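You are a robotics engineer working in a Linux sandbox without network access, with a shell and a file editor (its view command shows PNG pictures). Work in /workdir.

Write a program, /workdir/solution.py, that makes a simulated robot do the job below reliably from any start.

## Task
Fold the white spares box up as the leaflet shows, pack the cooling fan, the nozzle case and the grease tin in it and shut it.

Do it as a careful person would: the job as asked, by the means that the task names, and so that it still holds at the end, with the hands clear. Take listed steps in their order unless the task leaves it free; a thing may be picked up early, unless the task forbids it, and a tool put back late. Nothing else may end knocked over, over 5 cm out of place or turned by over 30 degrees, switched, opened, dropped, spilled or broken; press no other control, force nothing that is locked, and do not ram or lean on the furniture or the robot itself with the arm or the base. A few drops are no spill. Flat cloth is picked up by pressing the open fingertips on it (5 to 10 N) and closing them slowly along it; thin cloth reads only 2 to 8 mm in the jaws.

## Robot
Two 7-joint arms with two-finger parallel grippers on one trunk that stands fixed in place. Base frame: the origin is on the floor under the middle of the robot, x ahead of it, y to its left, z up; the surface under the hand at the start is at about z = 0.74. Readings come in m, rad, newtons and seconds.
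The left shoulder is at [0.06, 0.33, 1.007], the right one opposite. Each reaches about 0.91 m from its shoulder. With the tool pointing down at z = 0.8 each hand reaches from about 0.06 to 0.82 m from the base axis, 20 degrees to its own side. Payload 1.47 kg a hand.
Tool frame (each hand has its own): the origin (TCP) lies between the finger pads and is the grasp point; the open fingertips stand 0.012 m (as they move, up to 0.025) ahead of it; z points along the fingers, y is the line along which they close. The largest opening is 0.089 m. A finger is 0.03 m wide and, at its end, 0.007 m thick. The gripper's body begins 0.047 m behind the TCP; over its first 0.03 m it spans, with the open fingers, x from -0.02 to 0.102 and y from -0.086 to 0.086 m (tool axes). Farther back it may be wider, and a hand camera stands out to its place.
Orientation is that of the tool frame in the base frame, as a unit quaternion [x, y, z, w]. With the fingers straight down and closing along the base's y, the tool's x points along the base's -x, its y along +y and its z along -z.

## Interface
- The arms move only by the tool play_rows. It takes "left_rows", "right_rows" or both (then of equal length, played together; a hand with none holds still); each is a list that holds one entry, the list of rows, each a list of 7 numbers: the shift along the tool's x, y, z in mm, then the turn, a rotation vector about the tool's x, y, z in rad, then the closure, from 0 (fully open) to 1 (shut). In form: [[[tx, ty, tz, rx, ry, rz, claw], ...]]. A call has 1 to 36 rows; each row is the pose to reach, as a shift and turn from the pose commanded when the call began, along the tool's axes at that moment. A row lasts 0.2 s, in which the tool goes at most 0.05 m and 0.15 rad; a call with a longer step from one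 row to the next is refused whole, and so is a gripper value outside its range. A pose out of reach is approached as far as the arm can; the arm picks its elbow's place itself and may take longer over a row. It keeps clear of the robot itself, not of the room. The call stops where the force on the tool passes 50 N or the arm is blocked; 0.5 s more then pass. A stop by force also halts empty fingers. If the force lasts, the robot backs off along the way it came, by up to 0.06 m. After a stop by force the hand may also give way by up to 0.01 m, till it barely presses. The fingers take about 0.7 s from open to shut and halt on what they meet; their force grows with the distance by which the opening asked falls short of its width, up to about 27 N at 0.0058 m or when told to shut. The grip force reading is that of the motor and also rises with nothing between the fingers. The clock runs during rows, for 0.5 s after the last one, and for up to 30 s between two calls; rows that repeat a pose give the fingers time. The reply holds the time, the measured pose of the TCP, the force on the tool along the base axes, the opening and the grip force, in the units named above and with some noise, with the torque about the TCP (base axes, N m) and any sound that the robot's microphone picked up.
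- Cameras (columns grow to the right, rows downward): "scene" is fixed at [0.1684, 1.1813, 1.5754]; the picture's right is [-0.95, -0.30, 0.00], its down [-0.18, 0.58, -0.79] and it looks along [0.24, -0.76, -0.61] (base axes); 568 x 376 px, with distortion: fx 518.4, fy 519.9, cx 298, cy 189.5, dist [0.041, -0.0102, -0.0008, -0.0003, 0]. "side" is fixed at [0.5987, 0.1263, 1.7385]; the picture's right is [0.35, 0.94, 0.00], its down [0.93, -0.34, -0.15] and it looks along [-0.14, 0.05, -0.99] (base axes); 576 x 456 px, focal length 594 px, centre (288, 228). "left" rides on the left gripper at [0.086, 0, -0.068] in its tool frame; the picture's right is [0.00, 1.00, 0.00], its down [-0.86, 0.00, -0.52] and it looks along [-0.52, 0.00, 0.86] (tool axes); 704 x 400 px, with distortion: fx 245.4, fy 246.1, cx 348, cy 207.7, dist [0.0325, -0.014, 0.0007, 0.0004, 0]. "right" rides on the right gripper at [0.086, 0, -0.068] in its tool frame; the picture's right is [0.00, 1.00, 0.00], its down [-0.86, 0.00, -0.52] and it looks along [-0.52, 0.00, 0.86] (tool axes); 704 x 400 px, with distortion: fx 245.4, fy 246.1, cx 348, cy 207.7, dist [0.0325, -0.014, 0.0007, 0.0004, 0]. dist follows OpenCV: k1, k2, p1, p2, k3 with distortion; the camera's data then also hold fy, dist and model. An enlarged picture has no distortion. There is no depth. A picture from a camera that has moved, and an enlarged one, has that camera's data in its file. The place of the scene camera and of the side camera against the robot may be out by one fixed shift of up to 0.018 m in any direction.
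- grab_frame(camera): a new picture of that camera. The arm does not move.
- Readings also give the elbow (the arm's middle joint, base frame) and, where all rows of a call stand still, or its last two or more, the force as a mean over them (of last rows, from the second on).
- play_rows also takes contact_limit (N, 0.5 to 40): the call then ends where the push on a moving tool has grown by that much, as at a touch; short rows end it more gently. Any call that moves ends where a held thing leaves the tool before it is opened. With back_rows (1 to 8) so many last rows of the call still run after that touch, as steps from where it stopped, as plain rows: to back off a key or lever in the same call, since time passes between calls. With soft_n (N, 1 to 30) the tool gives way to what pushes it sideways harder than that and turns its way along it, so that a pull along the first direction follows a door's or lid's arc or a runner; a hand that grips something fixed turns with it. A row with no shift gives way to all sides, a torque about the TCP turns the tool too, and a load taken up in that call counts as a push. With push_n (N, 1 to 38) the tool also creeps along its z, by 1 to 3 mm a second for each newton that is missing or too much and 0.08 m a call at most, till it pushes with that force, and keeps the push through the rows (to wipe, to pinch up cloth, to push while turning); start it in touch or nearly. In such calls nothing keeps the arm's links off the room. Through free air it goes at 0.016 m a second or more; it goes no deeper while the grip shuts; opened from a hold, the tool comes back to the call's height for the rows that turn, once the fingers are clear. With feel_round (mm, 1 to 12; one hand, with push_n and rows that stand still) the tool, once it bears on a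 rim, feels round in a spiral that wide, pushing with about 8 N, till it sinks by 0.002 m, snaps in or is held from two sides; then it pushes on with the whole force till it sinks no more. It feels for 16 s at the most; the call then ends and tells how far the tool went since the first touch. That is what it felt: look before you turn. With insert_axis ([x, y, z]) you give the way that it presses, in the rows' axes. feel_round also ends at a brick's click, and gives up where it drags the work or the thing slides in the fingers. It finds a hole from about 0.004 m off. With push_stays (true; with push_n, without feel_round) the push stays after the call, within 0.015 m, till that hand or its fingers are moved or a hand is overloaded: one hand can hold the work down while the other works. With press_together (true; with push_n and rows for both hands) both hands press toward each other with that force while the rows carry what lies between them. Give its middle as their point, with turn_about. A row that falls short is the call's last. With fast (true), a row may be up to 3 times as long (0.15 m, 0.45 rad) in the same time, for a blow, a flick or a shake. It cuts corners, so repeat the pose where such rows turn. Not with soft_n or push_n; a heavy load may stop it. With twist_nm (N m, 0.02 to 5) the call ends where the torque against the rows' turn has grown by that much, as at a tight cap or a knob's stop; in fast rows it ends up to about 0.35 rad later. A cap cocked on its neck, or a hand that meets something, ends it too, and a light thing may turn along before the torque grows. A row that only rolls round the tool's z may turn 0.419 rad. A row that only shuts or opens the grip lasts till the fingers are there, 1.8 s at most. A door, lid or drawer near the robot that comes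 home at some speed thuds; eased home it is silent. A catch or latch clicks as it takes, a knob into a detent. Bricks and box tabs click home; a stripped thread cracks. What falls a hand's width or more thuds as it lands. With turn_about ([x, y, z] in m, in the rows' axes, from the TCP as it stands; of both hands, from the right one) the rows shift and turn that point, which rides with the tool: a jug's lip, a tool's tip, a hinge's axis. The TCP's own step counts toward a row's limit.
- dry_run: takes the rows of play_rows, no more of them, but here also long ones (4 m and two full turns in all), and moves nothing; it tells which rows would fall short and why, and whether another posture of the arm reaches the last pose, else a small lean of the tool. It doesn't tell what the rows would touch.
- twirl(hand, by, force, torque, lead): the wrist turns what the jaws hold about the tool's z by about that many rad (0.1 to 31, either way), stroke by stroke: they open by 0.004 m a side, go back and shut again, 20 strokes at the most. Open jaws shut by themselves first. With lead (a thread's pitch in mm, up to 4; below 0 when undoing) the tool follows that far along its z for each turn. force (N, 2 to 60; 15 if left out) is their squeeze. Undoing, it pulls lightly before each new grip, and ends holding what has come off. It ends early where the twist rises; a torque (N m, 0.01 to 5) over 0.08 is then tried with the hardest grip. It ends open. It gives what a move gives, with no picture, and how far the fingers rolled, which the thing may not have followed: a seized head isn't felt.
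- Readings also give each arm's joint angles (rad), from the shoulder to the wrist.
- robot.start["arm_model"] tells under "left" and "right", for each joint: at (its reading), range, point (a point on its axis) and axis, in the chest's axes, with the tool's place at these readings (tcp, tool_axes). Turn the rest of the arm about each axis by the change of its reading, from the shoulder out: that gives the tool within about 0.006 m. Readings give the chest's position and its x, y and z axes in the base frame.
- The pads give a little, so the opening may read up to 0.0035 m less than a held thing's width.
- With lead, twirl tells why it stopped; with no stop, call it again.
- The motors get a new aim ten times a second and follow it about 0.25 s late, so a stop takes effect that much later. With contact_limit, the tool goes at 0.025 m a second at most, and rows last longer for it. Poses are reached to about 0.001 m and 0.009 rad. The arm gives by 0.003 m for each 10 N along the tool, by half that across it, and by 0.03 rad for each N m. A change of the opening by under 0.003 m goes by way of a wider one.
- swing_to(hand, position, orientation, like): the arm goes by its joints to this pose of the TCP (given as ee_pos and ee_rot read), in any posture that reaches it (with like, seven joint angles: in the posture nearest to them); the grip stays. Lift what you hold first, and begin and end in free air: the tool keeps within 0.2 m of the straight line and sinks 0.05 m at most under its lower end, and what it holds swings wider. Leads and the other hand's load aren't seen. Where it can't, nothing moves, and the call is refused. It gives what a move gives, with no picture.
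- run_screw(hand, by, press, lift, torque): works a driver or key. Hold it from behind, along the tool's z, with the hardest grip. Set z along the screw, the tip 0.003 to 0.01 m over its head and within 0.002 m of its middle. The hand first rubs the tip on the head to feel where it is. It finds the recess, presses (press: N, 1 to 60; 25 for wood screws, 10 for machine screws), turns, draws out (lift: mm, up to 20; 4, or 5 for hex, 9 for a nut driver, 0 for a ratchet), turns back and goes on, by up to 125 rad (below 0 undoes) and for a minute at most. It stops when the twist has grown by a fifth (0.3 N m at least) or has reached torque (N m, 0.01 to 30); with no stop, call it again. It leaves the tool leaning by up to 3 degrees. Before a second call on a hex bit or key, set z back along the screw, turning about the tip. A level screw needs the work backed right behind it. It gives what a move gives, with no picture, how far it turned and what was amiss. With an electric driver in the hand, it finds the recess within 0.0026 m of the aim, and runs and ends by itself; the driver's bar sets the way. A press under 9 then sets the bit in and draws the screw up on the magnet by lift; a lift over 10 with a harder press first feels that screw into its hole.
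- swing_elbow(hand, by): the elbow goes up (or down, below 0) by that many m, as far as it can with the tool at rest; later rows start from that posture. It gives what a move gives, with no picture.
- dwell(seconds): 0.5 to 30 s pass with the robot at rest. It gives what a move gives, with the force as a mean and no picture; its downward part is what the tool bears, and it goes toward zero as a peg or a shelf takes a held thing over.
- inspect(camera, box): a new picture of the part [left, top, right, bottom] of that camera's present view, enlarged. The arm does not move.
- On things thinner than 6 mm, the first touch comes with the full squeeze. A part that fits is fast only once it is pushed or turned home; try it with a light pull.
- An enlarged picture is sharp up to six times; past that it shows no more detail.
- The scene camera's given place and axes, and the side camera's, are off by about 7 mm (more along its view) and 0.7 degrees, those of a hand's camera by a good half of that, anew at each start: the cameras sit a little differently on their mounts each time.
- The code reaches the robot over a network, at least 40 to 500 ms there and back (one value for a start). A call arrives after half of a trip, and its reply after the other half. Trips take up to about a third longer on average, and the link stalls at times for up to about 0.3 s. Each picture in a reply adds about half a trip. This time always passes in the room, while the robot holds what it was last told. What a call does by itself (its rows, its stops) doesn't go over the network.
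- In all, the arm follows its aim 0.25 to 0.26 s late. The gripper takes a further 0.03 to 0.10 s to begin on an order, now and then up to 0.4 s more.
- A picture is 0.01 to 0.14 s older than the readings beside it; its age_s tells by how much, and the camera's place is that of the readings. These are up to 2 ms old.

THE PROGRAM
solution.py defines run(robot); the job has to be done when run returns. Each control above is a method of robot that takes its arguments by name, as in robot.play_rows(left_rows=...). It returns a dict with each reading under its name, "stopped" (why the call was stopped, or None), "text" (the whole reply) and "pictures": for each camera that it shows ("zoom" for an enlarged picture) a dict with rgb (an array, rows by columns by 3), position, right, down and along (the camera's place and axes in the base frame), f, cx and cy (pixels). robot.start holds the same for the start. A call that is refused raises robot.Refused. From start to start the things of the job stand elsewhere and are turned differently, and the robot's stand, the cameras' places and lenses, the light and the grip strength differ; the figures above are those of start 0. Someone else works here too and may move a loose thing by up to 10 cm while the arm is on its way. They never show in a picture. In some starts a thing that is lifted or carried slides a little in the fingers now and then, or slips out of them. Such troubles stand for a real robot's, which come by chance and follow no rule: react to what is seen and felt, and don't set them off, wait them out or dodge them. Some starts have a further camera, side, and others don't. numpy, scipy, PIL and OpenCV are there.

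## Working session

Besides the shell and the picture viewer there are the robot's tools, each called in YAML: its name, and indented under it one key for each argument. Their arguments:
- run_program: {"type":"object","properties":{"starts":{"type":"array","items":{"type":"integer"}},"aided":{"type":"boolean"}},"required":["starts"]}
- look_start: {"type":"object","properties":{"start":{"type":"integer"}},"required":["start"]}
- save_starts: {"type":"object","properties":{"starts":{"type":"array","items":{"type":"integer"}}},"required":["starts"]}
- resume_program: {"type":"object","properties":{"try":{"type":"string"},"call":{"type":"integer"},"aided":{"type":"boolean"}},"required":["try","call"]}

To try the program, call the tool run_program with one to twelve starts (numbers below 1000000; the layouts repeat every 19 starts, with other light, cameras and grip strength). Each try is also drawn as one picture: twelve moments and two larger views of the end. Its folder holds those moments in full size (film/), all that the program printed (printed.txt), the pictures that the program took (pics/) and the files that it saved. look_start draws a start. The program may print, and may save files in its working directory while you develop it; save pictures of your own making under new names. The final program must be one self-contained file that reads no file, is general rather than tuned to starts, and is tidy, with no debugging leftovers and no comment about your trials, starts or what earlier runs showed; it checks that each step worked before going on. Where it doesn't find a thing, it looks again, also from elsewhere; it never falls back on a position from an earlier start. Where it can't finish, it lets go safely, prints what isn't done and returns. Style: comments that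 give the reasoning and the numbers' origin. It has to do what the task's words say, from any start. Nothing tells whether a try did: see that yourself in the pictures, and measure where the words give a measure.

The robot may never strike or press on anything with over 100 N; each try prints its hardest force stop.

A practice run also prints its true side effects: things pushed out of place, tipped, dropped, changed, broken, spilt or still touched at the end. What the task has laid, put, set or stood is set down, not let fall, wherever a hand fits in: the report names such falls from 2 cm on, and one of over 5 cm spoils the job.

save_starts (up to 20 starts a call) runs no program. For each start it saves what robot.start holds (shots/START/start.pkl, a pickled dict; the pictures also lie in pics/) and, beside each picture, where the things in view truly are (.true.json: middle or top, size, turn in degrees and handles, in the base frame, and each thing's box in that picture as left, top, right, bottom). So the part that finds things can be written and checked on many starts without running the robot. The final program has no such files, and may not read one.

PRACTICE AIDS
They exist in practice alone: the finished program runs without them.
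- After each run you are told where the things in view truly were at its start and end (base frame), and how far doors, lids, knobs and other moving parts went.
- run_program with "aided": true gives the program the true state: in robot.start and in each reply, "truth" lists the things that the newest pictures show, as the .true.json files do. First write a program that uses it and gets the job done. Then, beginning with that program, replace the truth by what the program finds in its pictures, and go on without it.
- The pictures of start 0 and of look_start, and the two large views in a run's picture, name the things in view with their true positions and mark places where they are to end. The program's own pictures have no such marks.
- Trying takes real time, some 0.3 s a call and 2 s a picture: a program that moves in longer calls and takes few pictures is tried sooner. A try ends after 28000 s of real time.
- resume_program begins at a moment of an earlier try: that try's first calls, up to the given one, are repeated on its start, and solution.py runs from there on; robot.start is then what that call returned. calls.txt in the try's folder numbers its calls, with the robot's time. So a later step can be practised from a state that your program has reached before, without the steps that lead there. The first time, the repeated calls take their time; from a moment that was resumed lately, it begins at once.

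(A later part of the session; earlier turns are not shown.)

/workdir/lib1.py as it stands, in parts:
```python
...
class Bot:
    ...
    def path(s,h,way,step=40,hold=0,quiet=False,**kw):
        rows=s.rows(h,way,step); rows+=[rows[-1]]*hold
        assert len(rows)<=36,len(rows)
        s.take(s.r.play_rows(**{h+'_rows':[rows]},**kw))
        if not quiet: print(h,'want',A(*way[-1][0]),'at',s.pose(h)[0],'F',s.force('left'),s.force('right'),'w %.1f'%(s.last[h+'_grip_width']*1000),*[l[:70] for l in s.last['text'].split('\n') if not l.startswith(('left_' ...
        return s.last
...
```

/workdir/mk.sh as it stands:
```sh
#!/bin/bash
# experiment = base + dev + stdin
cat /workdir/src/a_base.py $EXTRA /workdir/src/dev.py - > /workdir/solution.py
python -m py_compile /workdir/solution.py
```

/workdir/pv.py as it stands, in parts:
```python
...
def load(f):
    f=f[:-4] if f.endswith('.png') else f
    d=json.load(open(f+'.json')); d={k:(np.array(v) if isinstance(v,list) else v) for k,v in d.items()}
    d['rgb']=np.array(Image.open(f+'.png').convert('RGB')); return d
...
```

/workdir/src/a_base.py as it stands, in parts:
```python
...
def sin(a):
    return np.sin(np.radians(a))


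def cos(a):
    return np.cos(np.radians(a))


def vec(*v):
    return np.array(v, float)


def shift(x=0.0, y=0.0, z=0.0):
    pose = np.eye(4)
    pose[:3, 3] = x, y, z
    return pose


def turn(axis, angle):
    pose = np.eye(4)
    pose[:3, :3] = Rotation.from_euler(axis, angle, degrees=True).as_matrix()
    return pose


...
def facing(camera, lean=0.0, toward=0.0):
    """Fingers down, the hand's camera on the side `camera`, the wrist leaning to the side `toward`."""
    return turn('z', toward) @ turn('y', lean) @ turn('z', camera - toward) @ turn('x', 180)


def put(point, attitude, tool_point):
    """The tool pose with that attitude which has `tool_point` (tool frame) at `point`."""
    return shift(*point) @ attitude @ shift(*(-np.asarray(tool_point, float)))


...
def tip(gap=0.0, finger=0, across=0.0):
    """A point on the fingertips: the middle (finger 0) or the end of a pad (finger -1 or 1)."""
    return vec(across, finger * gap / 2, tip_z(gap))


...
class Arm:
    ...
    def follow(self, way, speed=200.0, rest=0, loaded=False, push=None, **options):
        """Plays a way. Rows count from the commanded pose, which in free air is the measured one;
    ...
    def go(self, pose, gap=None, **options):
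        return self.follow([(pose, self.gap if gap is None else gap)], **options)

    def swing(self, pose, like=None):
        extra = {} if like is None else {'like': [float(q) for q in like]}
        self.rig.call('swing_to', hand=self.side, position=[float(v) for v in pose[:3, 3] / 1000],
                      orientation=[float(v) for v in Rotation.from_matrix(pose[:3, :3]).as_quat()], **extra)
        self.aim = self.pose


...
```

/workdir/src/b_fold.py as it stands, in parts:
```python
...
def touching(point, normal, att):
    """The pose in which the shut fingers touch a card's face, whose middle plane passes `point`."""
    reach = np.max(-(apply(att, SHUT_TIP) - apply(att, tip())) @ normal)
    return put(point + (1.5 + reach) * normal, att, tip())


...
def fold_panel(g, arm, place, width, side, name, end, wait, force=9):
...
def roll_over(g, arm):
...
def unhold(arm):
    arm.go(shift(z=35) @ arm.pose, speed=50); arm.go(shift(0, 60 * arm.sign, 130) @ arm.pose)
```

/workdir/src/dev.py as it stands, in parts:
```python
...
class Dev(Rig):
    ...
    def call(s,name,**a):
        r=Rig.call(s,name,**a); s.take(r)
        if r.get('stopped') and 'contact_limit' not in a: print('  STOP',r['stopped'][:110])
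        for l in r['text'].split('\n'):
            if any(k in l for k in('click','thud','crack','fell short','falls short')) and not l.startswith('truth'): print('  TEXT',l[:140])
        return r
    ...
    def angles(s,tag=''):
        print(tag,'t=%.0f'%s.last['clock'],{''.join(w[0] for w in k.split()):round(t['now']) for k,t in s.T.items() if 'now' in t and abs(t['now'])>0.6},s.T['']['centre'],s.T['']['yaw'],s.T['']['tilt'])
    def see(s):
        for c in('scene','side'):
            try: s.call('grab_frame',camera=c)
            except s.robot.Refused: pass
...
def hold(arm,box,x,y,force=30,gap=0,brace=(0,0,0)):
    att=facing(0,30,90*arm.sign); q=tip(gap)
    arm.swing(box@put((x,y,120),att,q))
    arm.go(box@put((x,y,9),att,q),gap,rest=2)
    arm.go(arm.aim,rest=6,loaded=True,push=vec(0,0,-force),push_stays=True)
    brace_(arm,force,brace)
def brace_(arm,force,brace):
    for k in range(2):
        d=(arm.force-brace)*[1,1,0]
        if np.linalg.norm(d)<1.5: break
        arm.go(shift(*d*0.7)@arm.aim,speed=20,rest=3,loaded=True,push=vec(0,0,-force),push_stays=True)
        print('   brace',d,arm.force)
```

```bash
cd /workdir && cat src/b_fold.py && cat src/dev.py && tail -60 solution.py
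```

```text
def edge_of(width, angle):
    """The lower corner of a panel's free edge in the panel's frame, folded up by `angle`."""
    return vec(-width * cos(angle) - 1.5 * sin(angle), 0, 1.5 + width * sin(angle) - 1.5 * cos(angle))


def pad(side, back, roll=0.0, skew=0.0):
    return turn('z', side * skew) @ turn('y', -back) @ turn('x', -side * roll) @ facing(90 * side)


SHUT_TIP = np.array([(a, b * h, 25 - c) for a in (-15, 15) for b in (-1, 1) for h, c in ((6, 0), (12.5, 10), (12.5, 22))])


def touching(point, normal, att):
    """The pose in which the shut fingers touch a card's face, whose middle plane passes `point`."""
    reach = np.max(-(apply(att, SHUT_TIP) - apply(att, tip())) @ normal)
    return put(point + (1.5 + reach) * normal, att, tip())


def flick(g, arm, frame, width, side, name, top=45, force=9):
    finger = -side
    frame = frame @ shift(y=-15 * side)
    corner, other = tip(OPEN, finger, -15), tip(OPEN, finger, 15)
    att = pad(side, 5, -2, 3)
    inward = frame[:3, 0]
    def rep(tag):
        a = g.ang(name)
        print(tag, apply(inv(frame) @ arm.pose, corner)[[0, 2]], (frame[:3, :3].T @ arm.force)[[0, 2]], a, end=' | ')
    arm.follow([(frame @ put((-width - 7, 0, 40), att, corner), OPEN), frame @ put((-width - 7, 0, 4), att, corner)], speed=120, rest=1)
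    arm.go(arm.aim, loaded=True, rest=4, push=vec(0, 0, -5))
    z0 = apply(inv(frame) @ arm.pose, corner)[2]
    if z0 > 2.5:
        raise Trouble('landed on something %.1f' % z0)
    arm.go(shift(z=-1) @ arm.aim, loaded=True, rest=7, push=inward * force)
    rep('edge')
    slack = arm.force[2] * 0.3
    arm.go(shift(z=7 + slack) @ arm.aim, loaded=True, speed=15, rest=1, push=inward * force)
    rep('lift')
    high = apply(inv(frame) @ arm.pose, corner)[2] - z0
    roll = np.degrees(np.arcsin(np.clip((high + 0.5) / 30, 0.1, 0.3)))
    c = apply(inv(frame) @ arm.aim, corner)
    arm.follow([frame @ put(c, pad(side, 5, roll - 2, 3), corner), frame @ put(c + [0, 0, 1], pad(side, 8, roll, 1), corner),
                frame @ put(c + [0, 0, 2], pad(side, 12, roll, -1), corner)], loaded=True, push=inward * force)
    rep('roll')
    base = arm.aim
    a0 = np.degrees(np.arcsin(8 / width))
    way = [shift(*frame[:3, :3] @ (edge_of(width, a) - edge_of(width, a0))) @ base for a in np.linspace(a0, top, 9)[1:]]
    arm.follow(way, loaded=True)
    rep('up'); print()
    return arm.force @ inward < -1.5


def arc(frame, width, side, start, end, depth=9, narrow=30):
    way = []
    for a in np.linspace(start, end, int(abs(end - start) / 8) + 2):
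        back = np.interp(a, [110, 150], [12, -3])
        m = max(a, 78)
        gap = np.interp(a, [60, 110], [OPEN, narrow])
        point = edge_of(width, a) - depth * vec(-cos(m), 0, sin(m))
        way.append((frame @ put(point, pad(side, back), tip(gap, -side)), gap))
    return way


def fold_panel(g, arm, place, width, side, name, end, wait, force=9):
    for k in range(3):
        F = g.box() @ place
        P = F @ put((-width - 7, 0, 90 if k == 0 else 45), pad(side, 5, -2, 3), tip(OPEN, -side))
        if k == 0: arm.swing(P)
        else: arm.go(P, OPEN)
        if flick(g, arm, F, width, side, name, force=force): break
    else:
        raise Trouble('no lift')
    F = g.box() @ place
    arm.aim = shift(*F[:3, 0] * 5) @ arm.pose
    arm.follow(arc(F, width, side, 58, end), loaded=True, speed=50, rest=1)
    if wait: g.call('dwell', seconds=wait)
    g.angles('held'); print(F[:3, :3].T @ arm.force)
    arm.follow([p for p, _ in arc(F, width, side, end, 75, narrow=30)][1:-2] + [F @ put((-25, 0, 100), pad(side, 5), tip(arm.gap, -side))], speed=80, loaded=True, rest=1)
    g.angles('off')


def ear_way(box, sx, sy, stand, end, att):
    """sx, sy: the corner; stand: the side's angle."""
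    up, inward, out = vec(sx * cos(stand), 0, sin(stand)), vec(-sx * sin(stand), 0, cos(stand)), vec(0, sy, 0)
    root = vec(sx * 91.5, sy * 78.5, 1.5)
    return [box @ touching(root + 9 * up + 36 * (out * cos(e) + inward * sin(e)), out * sin(e) - inward * cos(e), att)
            for e in np.linspace(-35, end, 16)]


def fold_ear(g, arm, sx, sy, end=145):
    way = ear_way(g.box(), sx, sy, 86, end, facing(90 * sy))
    arm.follow([(shift(z=85) @ way[0], 0)]); arm.go(way[0], 0, speed=100)
    arm.follow(way, loaded=True, speed=80, rest=10); g.angles('ear')
    arm.follow(way[-2:-9:-2] + [shift(z=85) @ way[-9]], speed=100)


def roll_over(g, arm):
    s = -1
    place = shift(0, -81.5, 0) @ turn('z', 90)
    def rep(tag):
        a = [round(g.ang(n)) for n in ('front wall', 'wall top', 'inner wall', 'left front ear', 'right front ear', 'left side', 'right side')]
        print(tag, apply(inv(F) @ arm.pose, tip())[[0, 2]], 'F', (F[:3, :3].T @ arm.force)[[0, 2]], 'w%.1f' % arm.width, 'g', arm.reading('grip_force'), a, 'phi', sum(a[:3]) - 90)
    for k in range(3):
        F = g.box() @ place
        arm.go(F @ put((-110, 0, 90 if k == 0 else 60), pad(s, 5, -2, 3), tip(OPEN, -s)), OPEN)
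        if flick(g, arm, F, 103.5, s, 'front wall', top=35, force=7): break
    else:
        raise Trouble('no lift')
    F = g.box() @ place
    arm.aim = shift(*F[:3, 0] * 3) @ arm.pose
    way = [F @ put(edge_of(100, a) - 11 * vec(-cos(max(a, 78)), 0, sin(max(a, 78))), pad(s, 12), tip(OPEN, -s)) for a in np.linspace(45, 100, 8)]
    for phi, gap in ((30, 70), (45, 55), (55, 45)):
        way.append((F @ put(vec(2 + 40 * sin(phi) - 1.5 * cos(phi), 0, 53 + 40 * cos(phi) + 1.5 * sin(phi)), pad(s, 12), tip(gap, -s)), gap))
    arm.follow(way, loaded=True, speed=60, rest=5); rep('A')
    arm.follow([F @ put((0, 0, 118), pad(s, 12), tip(45, -s))], speed=80, rest=1); rep('off')
    S = lambda x, z, back=12: (F @ put((x, 0, z), pad(s, back), tip()), 0)
    arm.follow([S(-85, 120), S(-85, 62)], speed=100); rep('behind')
    arm.follow([S(-50, 70), S(-16, 80)], speed=60, loaded=True); rep('S0')
    for phi in (30, 60, 80, 100, 115, 130):
        c = vec(np.interp(phi, [0, 90], [3, 7]), 0, np.interp(phi, [0, 90], [54, 52]))
        p = c + 35 * vec(sin(phi), 0, cos(phi))
        arm.follow([F @ touching(p, vec(-cos(phi), 0, sin(phi)), pad(s, np.interp(phi, [90, 140], [12, 0])))], speed=40, loaded=True, rest=1); rep('S %d' % phi)
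        if np.linalg.norm(arm.force) > 20: raise Trouble('jam')
    g.call('dwell', seconds=8); rep('held')
    arm.follow([S(45, 55, 0), S(30, 80, 0), S(5, 115, 0)], speed=60, rest=2); rep('off')
    A = lambda x, z, back, gap: (F @ put((x, 0, z), pad(s, back), tip(gap, -s)), gap)
    arm.follow([A(-70, 105, 30, OPEN), A(-70, 65, 45, OPEN), A(-36, 28, 45, OPEN)], speed=100); rep('ready')
    arm.follow([A(-15, 31, 45, OPEN), A(-0.5, 29, 45, OPEN)], speed=40, loaded=True); rep('wall')
    def L(phi):
        d = np.interp(phi, [60, 180], [36, 28])
        b = vec(6.5, 0, 51) + d * vec(sin(phi), 0, cos(phi)) + 1.5 * vec(-cos(phi), 0, sin(phi))
        back = np.interp(phi, [60, 90, 180], [46, 35, 0])
        gap = (b[0] + 1) / cos(back)
        return (F @ put(b, pad(s, back), tip(gap, s)), gap)
    for phi in (55, 80, 100, 120, 140, 155, 170, 180):
        arm.follow([L(phi)], speed=30, loaded=True, rest=1); rep('L %d' % phi)
    arm.go(arm.aim, 0, loaded=True, rest=4); rep('shut')
    g.pic('right')
    arm.go(arm.aim, 40, loaded=True, rest=4); rep('open')
    arm.go(shift(z=70) @ arm.aim, 40, loaded=True, rest=4); rep('up')
    g.pic('right')


def unhold(arm):
    arm.go(shift(z=35) @ arm.pose, speed=50); arm.go(shift(0, 60 * arm.sign, 130) @ arm.pose)

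# ---- development aids ----
np.set_printoptions(precision=1,suppress=True,linewidth=200)
class Dev(Rig):
    def __init__(s,robot):
        s.T={}; Rig.__init__(s,robot); s.take(robot.start)
    def take(s,r):
        for t in r.get('truth',[]) or []: s.T[t['name'].replace('white spares box','').strip()]=t
    def call(s,name,**a):
        r=Rig.call(s,name,**a); s.take(r)
        if r.get('stopped') and 'contact_limit' not in a: print('  STOP',r['stopped'][:110])
        for l in r['text'].split('\n'):
            if any(k in l for k in('click','thud','crack','fell short','falls short')) and not l.startswith('truth'): print('  TEXT',l[:140])
        return r
    def box(s):
        t=s.T['']; return shift(t['centre'][0]*1000,t['centre'][1]*1000,740)@turn('z',t['yaw'])
    def ang(s,n): return s.T[n]['now']
    def angles(s,tag=''):
        print(tag,'t=%.0f'%s.last['clock'],{''.join(w[0] for w in k.split()):round(t['now']) for k,t in s.T.items() if 'now' in t and abs(t['now'])>0.6},s.T['']['centre'],s.T['']['yaw'],s.T['']['tilt'])
    def see(s):
        for c in('scene','side'):
            try: s.call('grab_frame',camera=c)
            except s.robot.Refused: pass
    def pic(s,cam,at=None,half=100):
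        if at is None: return s.call('grab_frame',camera=cam)
        c=s.robot.start.get('pictures',{}).get(cam) or s.call('grab_frame',camera=cam)['pictures'][cam]
        d=apply(s.box(),at)/1000-c['position']; z=d@c['along']; u=c['cx']+c['f']*(d@c['right'])/z; v=c['cy']+c['f']*(d@c['down'])/z; k=c['f']*half/1000/z
        H,W=c['rgb'].shape[:2]
        return s.call('inspect',camera=cam,box=[int(max(0,u-k*W/H)),int(max(0,v-k)),int(min(W,u+k*W/H)),int(min(H,v+k))])
    def show(s,arm,frame,q,tag='',*names):
        print(tag,apply(inv(frame)@arm.pose,q),'F',frame[:3,:3].T@arm.force,[s.ang(n) for n in names],'w%.1f'%arm.width,s.T['']['centre'][:2],s.T['']['yaw'])
def hold(arm,box,x,y,force=30,gap=0,brace=(0,0,0)):
    att=facing(0,30,90*arm.sign); q=tip(gap)
    arm.swing(box@put((x,y,120),att,q))
    arm.go(box@put((x,y,9),att,q),gap,rest=2)
    arm.go(arm.aim,rest=6,loaded=True,push=vec(0,0,-force),push_stays=True)
    brace_(arm,force,brace)
def brace_(arm,force,brace):
    for k in range(2):
        d=(arm.force-brace)*[1,1,0]
        if np.linalg.norm(d)<1.5: break
        arm.go(shift(*d*0.7)@arm.aim,speed=20,rest=3,loaded=True,push=vec(0,0,-force),push_stays=True)
        print('   brace',d,arm.force)
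def unhold(arm):
    arm.go(shift(z=35) @ arm.pose, speed=50); arm.go(shift(0, 60 * arm.sign, 130) @ arm.pose)

# ---- development aids ----
np.set_printoptions(precision=1,suppress=True,linewidth=200)
class Dev(Rig):
    def __init__(s,robot):
        s.T={}; Rig.__init__(s,robot); s.take(robot.start)
    def take(s,r):
        for t in r.get('truth',[]) or []: s.T[t['name'].replace('white spares box','').strip()]=t
    def call(s,name,**a):
        r=Rig.call(s,name,**a); s.take(r)
        if r.get('stopped') and 'contact_limit' not in a: print('  STOP',r['stopped'][:110])
        for l in r['text'].split('\n'):
            if any(k in l for k in('click','thud','crack','fell short','falls short')) and not l.startswith('truth'): print('  TEXT',l[:140])
        return r
    def box(s):
        t=s.T['']; return shift(t['centre'][0]*1000,t['centre'][1]*1000,740)@turn('z',t['yaw'])
    def ang(s,n): return s.T[n]['now']
    def angles(s,tag=''):
        print(tag,'t=%.0f'%s.last['clock'],{''.join(w[0] for w in k.split()):round(t['now']) for k,t in s.T.items() if 'now' in t and abs(t['now'])>0.6},s.T['']['centre'],s.T['']['yaw'],s.T['']['tilt'])
    def see(s):
        for c in('scene','side'):
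            try: s.call('grab_frame',camera=c)
            except s.robot.Refused: pass
    def pic(s,cam,at=None,half=100):
        if at is None: return s.call('grab_frame',camera=cam)
        c=s.robot.start.get('pictures',{}).get(cam) or s.call('grab_frame',camera=cam)['pictures'][cam]
        d=apply(s.box(),at)/1000-c['position']; z=d@c['along']; u=c['cx']+c['f']*(d@c['right'])/z; v=c['cy']+c['f']*(d@c['down'])/z; k=c['f']*half/1000/z
        H,W=c['rgb'].shape[:2]
        return s.call('inspect',camera=cam,box=[int(max(0,u-k*W/H)),int(max(0,v-k)),int(min(W,u+k*W/H)),int(min(H,v+k))])
    def show(s,arm,frame,q,tag='',*names):
        print(tag,apply(inv(frame)@arm.pose,q),'F',frame[:3,:3].T@arm.force,[s.ang(n) for n in names],'w%.1f'%arm.width,s.T['']['centre'][:2],s.T['']['yaw'])
def hold(arm,box,x,y,force=30,gap=0,brace=(0,0,0)):
    att=facing(0,30,90*arm.sign); q=tip(gap)
    arm.swing(box@put((x,y,120),att,q))
    arm.go(box@put((x,y,9),att,q),gap,rest=2)
    arm.go(arm.aim,rest=6,loaded=True,push=vec(0,0,-force),push_stays=True)
    brace_(arm,force,brace)
def brace_(arm,force,brace):
    for k in range(2):
        d=(arm.force-brace)*[1,1,0]
        if np.linalg.norm(d)<1.5: break
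        arm.go(shift(*d*0.7)@arm.aim,speed=20,rest=3,loaded=True,push=vec(0,0,-force),push_stays=True)
        print('   brace',d,arm.force)
def run(robot):
    g=Dev(robot); g.see(); box=g.box()
    hold(g.right,box,0,-55,8); R=g.right
    R.go(shift(0,35,0)@R.aim,loaded=True,speed=20,rest=2,push=vec(0,0,-6),push_stays=True)
    R.go(R.aim,loaded=True,rest=5,push=vec(0,0,-32),push_stays=True); brace_(R,32,box[:3,0]*4)
    fold_panel(g,g.left,shift(-91.5,25,0),49.5,1,'left side',149,30)
    brace_(R,32,-box[:3,0]*4)
    fold_panel(g,g.left,shift(91.5,25,0)@turn('z',180),49.5,-1,'right side',149,30)
    for sx in(1,-1): fold_ear(g,g.left,sx,1)
    unhold(R)
    hold(g.left,g.box(),0,35,30,brace=-box[:3,1]*3)
    R.swing(g.box()@put((110,-120,110),facing(-90),tip()))
    for sx in(1,-1): fold_ear(g,R,sx,-1)
    g.angles('ears')
    roll_over(g,R)
```

```bash
cd /workdir && ls v | head -80; ls runs | tail -8; ls runs/033_start11 runs/033_start11/pics runs/033_start11/film; cat runs/033_start11/calls.txt | head -120
```

```text
a.png
s0.png
side0.png
side1.png
026_start11
027_start11
028_start11
029_start11
030_start11
031_start11
032_start11
033_start11
runs/033_start11:
calls.txt
film
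film.png
pics
printed.txt
solution.py

runs/033_start11/film:
00_0s.png
01_6s.png
02_24s.png
03_36s.png
04_76s.png
05_88s.png
06_135s.png
07_153s.png
08_172s.png
09_195s.png
10_231s.png
11_244s.png

runs/033_start11/pics:
000_left.json
000_left.png
000_right.json
000_right.png
000_scene.json
000_scene.png
000_side.json
000_side.png
001_scene.json
001_scene.png
002_side.json
002_side.png
1 0.2 s grab_frame
2 0.6 s grab_frame
3 4.0 s swing_to
4 5.8 s play_rows
5 8.0 s play_rows
6 9.6 s play_rows
7 12.6 s play_rows
8 14.6 s play_rows
9 16.5 s play_rows
10 18.1 s play_rows
11 23.7 s swing_to
12 25.7 s play_rows
13 27.5 s play_rows
14 29.9 s play_rows
15 31.7 s play_rows
16 33.2 s play_rows
17 35.6 s play_rows
18 39.9 s play_rows
19 70.7 s dwell
20 74.3 s play_rows
21 76.1 s play_rows
22 77.6 s play_rows
23 80.4 s swing_to
24 82.4 s play_rows
25 84.2 s play_rows
26 86.6 s play_rows
27 88.1 s play_rows
28 89.7 s play_rows
29 92.0 s play_rows
30 96.5 s play_rows
31 127.2 s dwell
32 130.8 s play_rows
33 132.7 s play_rows
34 134.5 s play_rows
35 140.5 s play_rows
36 143.3 s play_rows
37 145.3 s play_rows
38 147.2 s play_rows
39 153.2 s play_rows
40 156.0 s play_rows
41 157.5 s play_rows
42 159.1 s play_rows
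43 163.4 s swing_to
44 165.2 s play_rows
45 167.4 s play_rows
46 169.3 s play_rows
47 172.3 s swing_to
48 173.2 s play_rows
49 175.2 s play_rows
50 181.2 s play_rows
51 183.9 s play_rows
52 186.6 s play_rows
53 188.4 s play_rows
54 194.4 s play_rows
55 197.2 s play_rows
56 201.1 s play_rows
57 203.1 s play_rows
58 204.8 s play_rows
59 207.2 s play_rows
60 208.9 s play_rows
61 210.5 s play_rows
62 212.8 s play_rows
63 214.2 s play_rows
64 215.8 s play_rows
65 217.6 s play_rows
66 220.0 s play_rows
67 221.7 s play_rows
68 223.3 s play_rows
69 225.7 s play_rows
70 231.3 s play_rows
71 233.0 s play_rows
72 235.6 s play_rows
73 237.6 s play_rows
74 239.6 s play_rows
75 241.2 s play_rows
76 242.6 s play_rows
77 243.9 s play_rows
```

View /workdir/start0/pics/000_side.png

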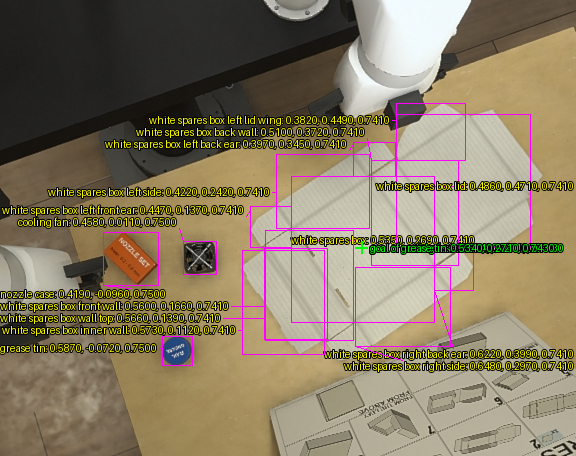

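```bash
cd /workdir && tail -40 runs/033_start11/printed.txt | cut -c1-260; python - <<'E'
import json
t=json.load(open('shots/11/pics/000_side.true.json')) if __import__('os').path.exists('shots/11/pics/000_side.true.json') else json.load(open('shots/11/pics/000_scene.true.json'))
for x in (t if isinstance(t,list) else t['things']): print(json.dumps(x)[:420])
E
```

```text
   brace [-10.9  -9.    0. ] [ 4.1  4.2 32.9]
   brace [0.1 4.1 0. ] [ 3.5  0.2 32.8]
edge [-48.5   0.6] [-3.6  8.4] 0.0 | lift [-47.4   5.6] [-7.4 -1.4] 6.3 | roll [-48.4   7.1] [-11.3  -1.3] 6.6 | up [-33.9  36.4] [-7.3  2. ] 46.1 | 
held t=71 {'ls': 143, 'lbe': -19, 'lfe': -19} [0.425, 0.035, 0.741] 0.0 0
[-4.5  1.4  5.9]
off t=74 {'ls': 85, 'lbe': -8, 'lfe': -8} [0.425, 0.035, 0.741] 0.0 0
   brace [ 6.2 -0.1  0. ] [-1.9 -1.7 30.1]
   brace [ 2.1 -1.6  0. ] [-4.6  1.4 31.1]
edge [-48.6   0.5] [-10.7   0.9] 0.1 | lift [-48.1   5.6] [-9.7 -0.8] 6.1 | roll [-48.1   8.4] [-9.8 -0.5] 7.9 | up [-35.   35.6] [-8.9  2.1] 43.6 | 
held t=127 {'rs': 141, 'rbe': -13, 'ls': 85, 'lbe': -8, 'rfe': -13, 'lfe': -8} [0.424, 0.035, 0.741] 1.0 0
[-4.9 -1.1  5.5]
off t=131 {'rs': 84, 'rbe': -1, 'ls': 85, 'lbe': -8, 'rfe': -1, 'lfe': -8} [0.424, 0.035, 0.741] 1.0 0
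ear t=140 {'rs': 84, 'rbe': 137, 'ls': 85, 'lbe': -8, 'rfe': -1, 'lfe': -8} [0.424, 0.035, 0.741] 1.0 0
ear t=153 {'rs': 81, 'rbe': 75, 'ls': 85, 'lbe': 141, 'rfe': -1, 'lfe': -8} [0.424, 0.035, 0.741] 1.0 0
   brace [-9.   8.2  0. ] [-0.4 -4.  29.9]
ear t=181 {'rs': 84, 'rbe': 75, 'ls': 83, 'lbe': 78, 'rfe': 136, 'lfe': -8} [0.424, 0.031, 0.741] 0.0 0
ear t=194 {'rs': 82, 'rbe': 75, 'ls': 86, 'lbe': 78, 'rfe': 75, 'lfe': 137} [0.424, 0.031, 0.741] 0.0 0
ears t=197 {'rs': 82, 'rbe': 75, 'ls': 83, 'lbe': 78, 'rfe': 75, 'lfe': 76} [0.424, 0.031, 0.741] 0.0 0
edge [-105.8    0.5] [-5.   7.9] 0.1 | lift [-101.6    5.8] [-6.2 -1.4] 1.8 | roll [-91.6   9.6] [1.3 2. ] -0.0 | up [-74.8  60.3] [ 0.5 -0.2] -0.0 | 
edge [-104.3    0.5] [-3.6  7.3] -0.0 | lift [-102.4    5.9] [-5.6 -0.6] 1.9 | roll [-102.8    7.7] [-7.4  2.4] 2.5 | up [-83.   59.6] [-5.   0.4] 23.2 | 
A [56.7 81.6] F [-1.   4.3] w45.4 g 1.0 [94, 34, 13, 106, 106, 78, 77] phi 51
off [ 21.3 117.4] F [-0.1  0.1] w44.9 g 0.1 [48, 14, 1, 77, 76, 78, 77] phi -27
behind [-82.7  62.7] F [0.1 0.1] w0.1 g 22.8 [48, 14, 1, 77, 76, 78, 77] phi -27
S0 [-16.3  81.3] F [-0.8  0.8] w0.1 g 22.7 [78, 17, 2, 86, 86, 77, 76] phi 7
S 30 [17.3 87.2] F [-2.   1.4] w0.1 g 22.8 [92, 23, 6, 96, 96, 77, 76] phi 31
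S 60 [34.3 73.1] F [-2.3  2.5] w0.1 g 23.2 [94, 42, 12, 107, 106, 77, 77] phi 58
S 80 [40.3 62. ] F [-3.8  5.4] w0.1 g 22.3 [94, 56, 17, 114, 114, 80, 80] phi 77
S 100 [40.9 57.6] F [-8.3 18.3] w0.1 g 21.5 [94, 51, 30, 114, 114, 81, 81] phi 85
Traceback (most recent call last):
  File "solution.py", line 362, in run
    roll_over(g,R)
    ~~~~~~~~~^^^^^
  File "solution.py", line 282, in roll_over
    if np.linalg.norm(arm.force) > 20: raise Trouble('jam')
                                       ^^^^^^^^^^^^^^^^^^^^
<run_path>.Trouble: jam
{"name": "white spares box", "centre": [0.421, 0.008, 0.741], "size": [0.183, 0.163, 0.003], "yaw": 1.0, "tilt": 0, "foot_top_z": [0.74, 0.743], "box": [224, 143, 363, 282]}
{"name": "cooling fan", "centre": [0.449, -0.218, 0.75], "size": [0.05, 0.05, 0.02], "yaw": 128.0, "tilt": 0, "foot_top_z": [0.74, 0.76], "box": [407, 242, 444, 278]}
{"name": "white spares box inside", "top": [0.421, 0.01, 0.743], "size": [0.156, 0.126], "yaw": 1.0}
{"name": "nozzle case", "centre": [0.314, -0.221, 0.75], "size": [0.078, 0.046, 0.02], "yaw": -115.0, "tilt": 0, "foot_top_z": [0.74, 0.76], "box": [362, 306, 417, 364]}
{"name": "grease tin", "centre": [0.62, -0.158, 0.75], "size": [0.045, 0.045, 0.02], "yaw": -40.0, "tilt": 0, "foot_top_z": [0.74, 0.76], "box": [423, 141, 452, 169]}
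{"name": "white spares box back wall", "centre": [0.42, 0.114, 0.741], "moves": "turns", "axis": [1.0, 0.01, 0.0], "pivot": [0.421, 0.09, 0.741], "now": -0.0, "shut_open": [90.0, 0.0], "box": [198, 130, 277, 235]}
{"name": "white spares box right side", "centre": [0.538, 0.009, 0.741], "moves": "turns", "axis": [0.01, -1.0, 0.0], "pivot": [0.513, 0.009, 0.741], "now": 0.0, "shut_open": [90.0, 0.0], "box": [279, 129, 375, 185]}
{"name": "white spares box right back ear", "centre": [0.536, 0.115, 0.741], "handles": [[0.532, 0.136, 0.741]], "moves": "turns", "axis": [1.0, 0.01, 0.0], "pivot": [0.537, 0.087, 0.741], "now": 0.0, "shut_open": [90.0, 0.0], "box": [251, 115, 287, 142]}
{"name": "white spares box lid", "centre": [0.419, 0.215, 0.741], "moves": "turns", "axis": [1.0, 0.01, 0.0], "pivot": [0.42, 0.139, 0.741], "now": 0.0, "shut_open": [90.0, 0.0], "box": [121, 93, 251, 219]}
{"name": "white spares box front wall", "centre": [0.423, -0.098, 0.741], "moves": "turns", "axis": [-1.0, -0.01, 0.0], "pivot": [0.422, -0.074, 0.741], "now": -0.0, "shut_open": [90.0, 0.0], "box": [312, 186, 390, 297]}
{"name": "white spares box left side", "centre": [0.305, 0.007, 0.741], "moves": "turns", "axis": [-0.01, 1.0, 0.0], "pivot": [0.33, 0.007, 0.741], "now": 0.0, "shut_open": [90.0, 0.0], "box": [211, 236, 310, 308]}
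{"name": "white spares box left back ear", "centre": [0.304, 0.113, 0.741], "handles": [[0.314, 0.134, 0.741]], "moves": "turns", "axis": [1.0, 0.01, 0.0], "pivot": [0.304, 0.085, 0.741], "now": 0.0, "shut_open": [90.0, 0.0], "box": [185, 222, 225, 261]}
{"name": "leaflet", "centre": [0.703, 0.144, 0.873], "size": [0.42, 0.193, 0.265], "yaw": -89.0, "tilt": 0, "foot_top_z": [0.74, 1.005], "box": [309, 0, 451, 137]}
{"name": "white spares box right lid wing", "centre": [0.525, 0.219, 0.741], "handles": [[0.539, 0.231, 0.741]], "moves": "turns", "axis": [0.01, -1.0, 0.0], "pivot": [0.506, 0.216, 0.741], "now": 0.0, "shut_open": [90.0, 0.0], "box": [190, 94, 249, 129]}
{"name": "white spares box right front ear", "centre": [0.539, -0.098, 0.741], "handles": [[0.534, -0.121, 0.741]], "moves": "turns", "axis": [-1.0, -0.01, 0.0], "pivot": [0.539, -0.069, 0.741], "now": -0.0, "shut_open": [90.0, 0.0], "box": [362, 162, 403, 200]}
{"name": "white spares box wall top", "centre": [0.423, -0.126, 0.741], "moves": "turns", "axis": [-1.0, -0.01, 0.0], "pivot": [0.423, -0.123, 0.741], "now": -0.0, "shut_open": [90.0, 0.0], "box": [340, 201, 392, 297]}
```

View /workdir/runs/033_start11/film.png

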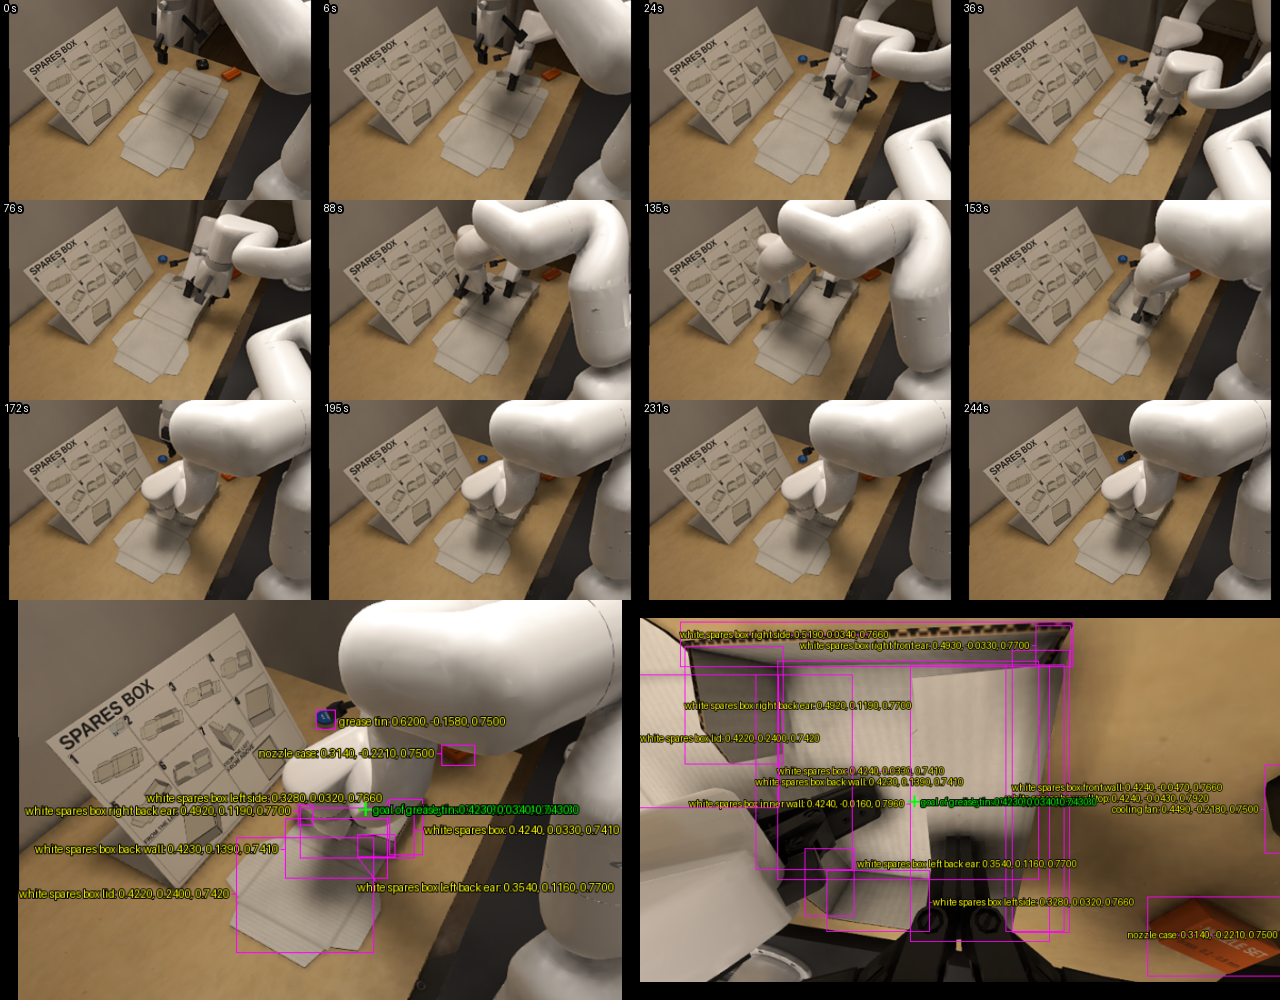

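```bash
cd /workdir && python - <<'E'
s=open('src/b_fold.py').read()
s=s.replace('''def fold_ear(g, arm, sx, sy, end=145):''','''def nudge(g, arm, sx, y, to=97):
    box = g.box(); att = facing(-90)
    P = lambda a: box @ touching(vec(sx * (91.5 + 35 * cos(a)), y, 1.5 + 35 * sin(a)), vec(sx * sin(a), 0, -cos(a)), att)
    arm.follow([shift(z=65) @ P(60), P(60)], speed=120)
    arm.follow([P(80), P(to)], speed=40, rest=2, loaded=True); g.angles('nudge'); print(box[:3, :3].T @ arm.force)
    arm.follow([P(70), shift(z=65) @ P(65)], speed=60, loaded=True)


def fold_ear(g, arm, sx, sy, end=145, wait=0):''')
s=s.replace('''rest=10); g.angles('ear')
''','''rest=10)
    if wait: g.call('dwell', seconds=wait)
    g.angles('ear'); print(g.box()[:3, :3].T @ arm.force)
''')
open('src/b_fold.py','w').write(s)
s=open('src/dev.py').read()
s=s.replace(",s.T['']['centre'],s.T['']['yaw'],s.T['']['tilt'])\n    def see",",[round(v*1000) for v in s.T['']['centre']],s.T['']['yaw'],s.T['']['tilt'],end=' ')\n    def see")
open('src/dev.py','w').write(s)
E
EXTRA=src/b_fold.py ./mk.sh <<'E'
def run(robot):
    g=Dev(robot); g.see(); box=g.box()
    hold(g.right,box,0,-55,8); R=g.right
    R.go(shift(0,35,0)@R.aim,loaded=True,speed=20,rest=2,push=vec(0,0,-6),push_stays=True)
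    R.go(R.aim,loaded=True,rest=5,push=vec(0,0,-32),push_stays=True); brace_(R,32,box[:3,0]*4)
    fold_panel(g,g.left,shift(-91.5,25,0),49.5,1,'left side',158,30)
    brace_(R,32,-box[:3,0]*4)
    fold_panel(g,g.left,shift(91.5,25,0)@turn('z',180),49.5,-1,'right side',158,30)
    for sx in(1,-1): fold_ear(g,g.left,sx,1)
    unhold(R)
    hold(g.left,g.box(),0,35,30,brace=-box[:3,1]*3)
    R.swing(g.box()@put((110,-120,110),facing(-90),tip()))
    for sx in(1,-1):
        fold_ear(g,R,sx,-1,168,20); nudge(g,R,sx,-45)
    g.angles('ears'); print()
    roll_over(g,R)
E
```

```text
(no output)
```

run_program:
  starts: [11]
  aided: true

```text
start 11: the program ran to its end; ended at 325 s after 98 calls; force stops 1, the hardest at 55 N; side effects: spares box is still touched; spares box roll is still touched; spares box inner is still touched; picture: runs/034_start11/film.png
truly, at the start (base frame, m): white spares box middle [0.421, 0.008, 0.741], turned 1.0 degrees; cooling fan middle [0.449, -0.218, 0.75], turned 128.0 degrees; white spares box inside top [0.421, 0.01, 0.743], turned 1.0 degrees; nozzle case middle [0.314, -0.221, 0.75], turned -115.0 degrees; grease tin middle [0.62, -0.158, 0.75], turned -40.0 degrees; white spares box back wall middle [0.42, 0.114, 0.741], turned to -0.0 degrees (shut 90.0, open 0.0); white spares box right side middle [0.538, 0.009, 0.741], turned to 0.0 degrees (shut 90.0, open 0.0); white spares box right back ear middle [0.536, 0.115, 0.741], turned to 0.0 degrees (shut 90.0, open 0.0); white spares box lid middle [0.419, 0.215, 0.741], turned to 0.0 degrees (shut 90.0, open 0.0); white spares box front wall middle [0.423, -0.098, 0.741], turned to -0.0 degrees (shut 90.0, open 0.0); white spares box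 left side middle [0.305, 0.007, 0.741], turned to 0.0 degrees (shut 90.0, open 0.0); white spares box left back ear middle [0.304, 0.113, 0.741], turned to 0.0 degrees (shut 90.0, open 0.0); leaflet middle [0.703, 0.144, 0.873], turned -89.0 degrees; white spares box right lid wing middle [0.525, 0.219, 0.741], turned to 0.0 degrees (shut 90.0, open 0.0); white spares box right front ear middle [0.539, -0.098, 0.741], turned to -0.0 degrees (shut 90.0, open 0.0); white spares box wall top middle [0.423, -0.126, 0.741], turned to -0.0 degrees (shut 90.0, open 0.0)
truly, at the end (base frame, m): white spares box middle [0.424, 0.035, 0.75], turned 0.0 degrees; cooling fan middle [0.449, -0.218, 0.75], turned 128.0 degrees; white spares box inside top [0.424, 0.036, 0.752], turned 0.0 degrees; nozzle case middle [0.314, -0.221, 0.75], turned -115.0 degrees; grease tin middle [0.62, -0.158, 0.75], turned -40.0 degrees; white spares box inner wall middle [0.423, -0.042, 0.811], turned to 69.9 degrees (shut 90.0, open 0.0); white spares box wall top middle [0.423, -0.067, 0.805], turned to 39.2 degrees (shut 90.0, open 0.0); white spares box front wall middle [0.423, -0.057, 0.78], turned to 59.9 degrees (shut 90.0, open 0.0); white spares box back wall middle [0.424, 0.141, 0.743], turned to 4.0 degrees (shut 90.0, open 0.0); white spares box left back ear middle [0.359, 0.12, 0.767], turned to 79.1 degrees (shut 90.0, open 0.0); white spares box right back ear middle [0.49, 0.122, 0.769], turned to 74.9 degrees (shut 90.0, open 0.0); white spares box right front ear middle [0.486, -0.042, 0.783], turned to 88.4 degrees (shut 90.0, open 0.0); white spares box left front ear middle [0.361, -0.042, 0.781], turned to 88.6 degrees (shut 90.0, open 0.0); white spares box left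 side middle [0.332, 0.037, 0.774], turned to 90.0 degrees (shut 90.0, open 0.0); white spares box right side middle [0.516, 0.036, 0.776], turned to 88.1 degrees (shut 90.0, open 0.0); white spares box lid middle [0.425, 0.242, 0.742], turned to 0.9 degrees (shut 90.0, open 0.0)
truly, parts that move: white spares box back wall turns from 90 (shut) to 0 (open) degrees: -0 at the start, -0 to 5.1 on the way, 4 at the end; white spares box right side turns from 90 (shut) to 0 (open) degrees: 0 at the start, 0 to 146.6 on the way, 88.1 at the end; white spares box right back ear turns from 90 (shut) to 0 (open) degrees: 0 at the start, -27.9 to 136.5 on the way, 74.9 at the end; white spares box lid turns from 90 (shut) to 0 (open) degrees: 0 at the start, -0.3 to 0.9 on the way, 0.9 at the end; white spares box front wall turns from 90 (shut) to 0 (open) degrees: -0 at the start, -0 to 90.9 on the way, 59.9 at the end; white spares box left side turns from 90 (shut) to 0 (open) degrees: 0 at the start, 0 to 150 on the way, 90 at the end; white spares box left back ear turns from 90 (shut) to 0 (open) degrees: 0 at the start, -42.2 to 144.1 on the way, 79.1 at the end; white spares box right lid wing turns from 90 (shut) to 0 (open) degrees: 0 at the start, 0 to 0 on the way, 0 at the end
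2]
nudge t=252 {'rs': 88, 'rbe': 75, 'ls': 92, 'lbe': 79, 'rfe': 98, 'lfe': 97} [422, 32, 741] 0.0 0 [-5.9  0.9 -0.6]
ears t=254 {'rs': 88, 'rbe': 75, 'ls': 90, 'lbe': 79, 'rfe': 98, 'lfe': 97} [423, 32, 741] 0.0 0 
edge [-106.2    0.5] [-3.9  8. ] 0.1 | lift [-102.3    6.4] [-4.9  0.4] 2.0 | roll [-102.9    8.2] [-8.2  0.5] 2.5 | up [-82.2  60.9] [-4.5  2. ] 24.2 | 
A [55.1 81.9] F [-2.1  3.2] w44.9 g 0.8 [91, 37, 13, 100, 100, 90, 88] phi 51
off [ 22.  117.6] F [ 0.2 -0.2] w44.5 g 0.0 [47, 16, 1, 97, 98, 90, 88] phi -26
behind [-83.5  60. ] F [ 0.2 -0.2] w0.2 g 22.4 [47, 16, 1, 97, 98, 90, 88] phi -26
S0 [-15.3  79.2] F [-1.2 -0.6] w0.2 g 22.7 [79, 19, 2, 97, 98, 90, 88] phi 10
S 30 [17.2 86.6] F [-1.   0.3] w0.2 g 22.4 [91, 26, 5, 97, 98, 90, 88] phi 32
S 60 [34.5 73.5] F [-3.   2.5] w0.2 g 22.4 [91, 48, 12, 98, 98, 90, 88] phi 61
S 80 [41.6 60.8] F [-2.   2.2] w0.2 g 22.0 [91, 66, 12, 98, 98, 90, 88] phi 79
S 100 [43.4 50.7] F [-1.7  2.9] w0.2 g 22.9 [91, 81, 12, 98, 98, 90, 88] phi 94
S 115 [43.6 43.3] F [-1.3  3.5] w0.2 g 22.6 [91, 92, 12, 97, 97, 91, 91] phi 105
S 130 [42.  37.4] F [2.4 4.7] w0.2 g 22.7 [91, 97, 15, 95, 96, 92, 92] phi 113
held [41.7 36.9] F [1.9 4.4] w0.2 g 22.2 [90, 98, 15, 95, 95, 92, 92] phi 113
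off [  2.1 112.3] F [-0.3  0.5] w0.2 g 22.6 [52, 57, 1, 94, 93, 90, 88] phi 20
ready [ 4.5 50.8] F [-0.2 -0.7] w88.9 g 0.0 [52, 57, 1, 94, 93, 90, 88] phi 20
wall [37.9 50.9] F [-3.5  1.4] w88.9 g 0.4 [84, 57, 1, 94, 93, 90, 88] phi 52
L 55 [14.4 46.6] F [-9.5 -2.3] w60.8 g 24.6 [68, 82, 5, 95, 94, 90, 88] phi 65
L 80 [17.8 39.8] F [-11.1   8.8] w58.6 g 15.1 [71, 89, 6, 95, 94, 90, 88] phi 76
L 100 [16.4 34.3] F [-11.5   9.1] w53.7 g 16.3 [68, 93, 16, 100, 97, 90, 90] phi 87
L 120 [17.4 31.3] F [-4.5 11.8] w51.1 g 25.9 [72, 72, 45, 103, 100, 92, 92] phi 99
L 140 [17.9 28.9] F [1. 9.] w48.1 g 22.9 [76, 44, 76, 103, 100, 92, 91] phi 106
L 155 [17.8 27.3] F [7.2 6.7] w46.0 g 24.9 [78, 34, 87, 103, 100, 92, 91] phi 109
L 170 [17.  27.7] F [10.4  4.9] w45.6 g 22.5 [80, 20, 100, 102, 99, 92, 91] phi 110
L 180 [15.4 28.4] F [12.9  3.3] w46.2 g 23.8 [81, 18, 104, 102, 100, 92, 91] phi 113
shut [15.  28.3] F [12.2  2.6] w46.2 g 24.1 [81, 18, 104, 102, 100, 92, 91] phi 113
open [15.  28.3] F [-0.9  1. ] w46.3 g 15.3 [81, 20, 101, 102, 99, 92, 91] phi 112
  STOP stopped in row 3 (left hand): the force on the tool passed its limit at 55 N (the readings are from after the 
up [ 8.1 67.2] F [ 0.3 -0.1] w48.7 g 22.0 [62, 36, 71, 89, 88, 90, 88] phi 79
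```

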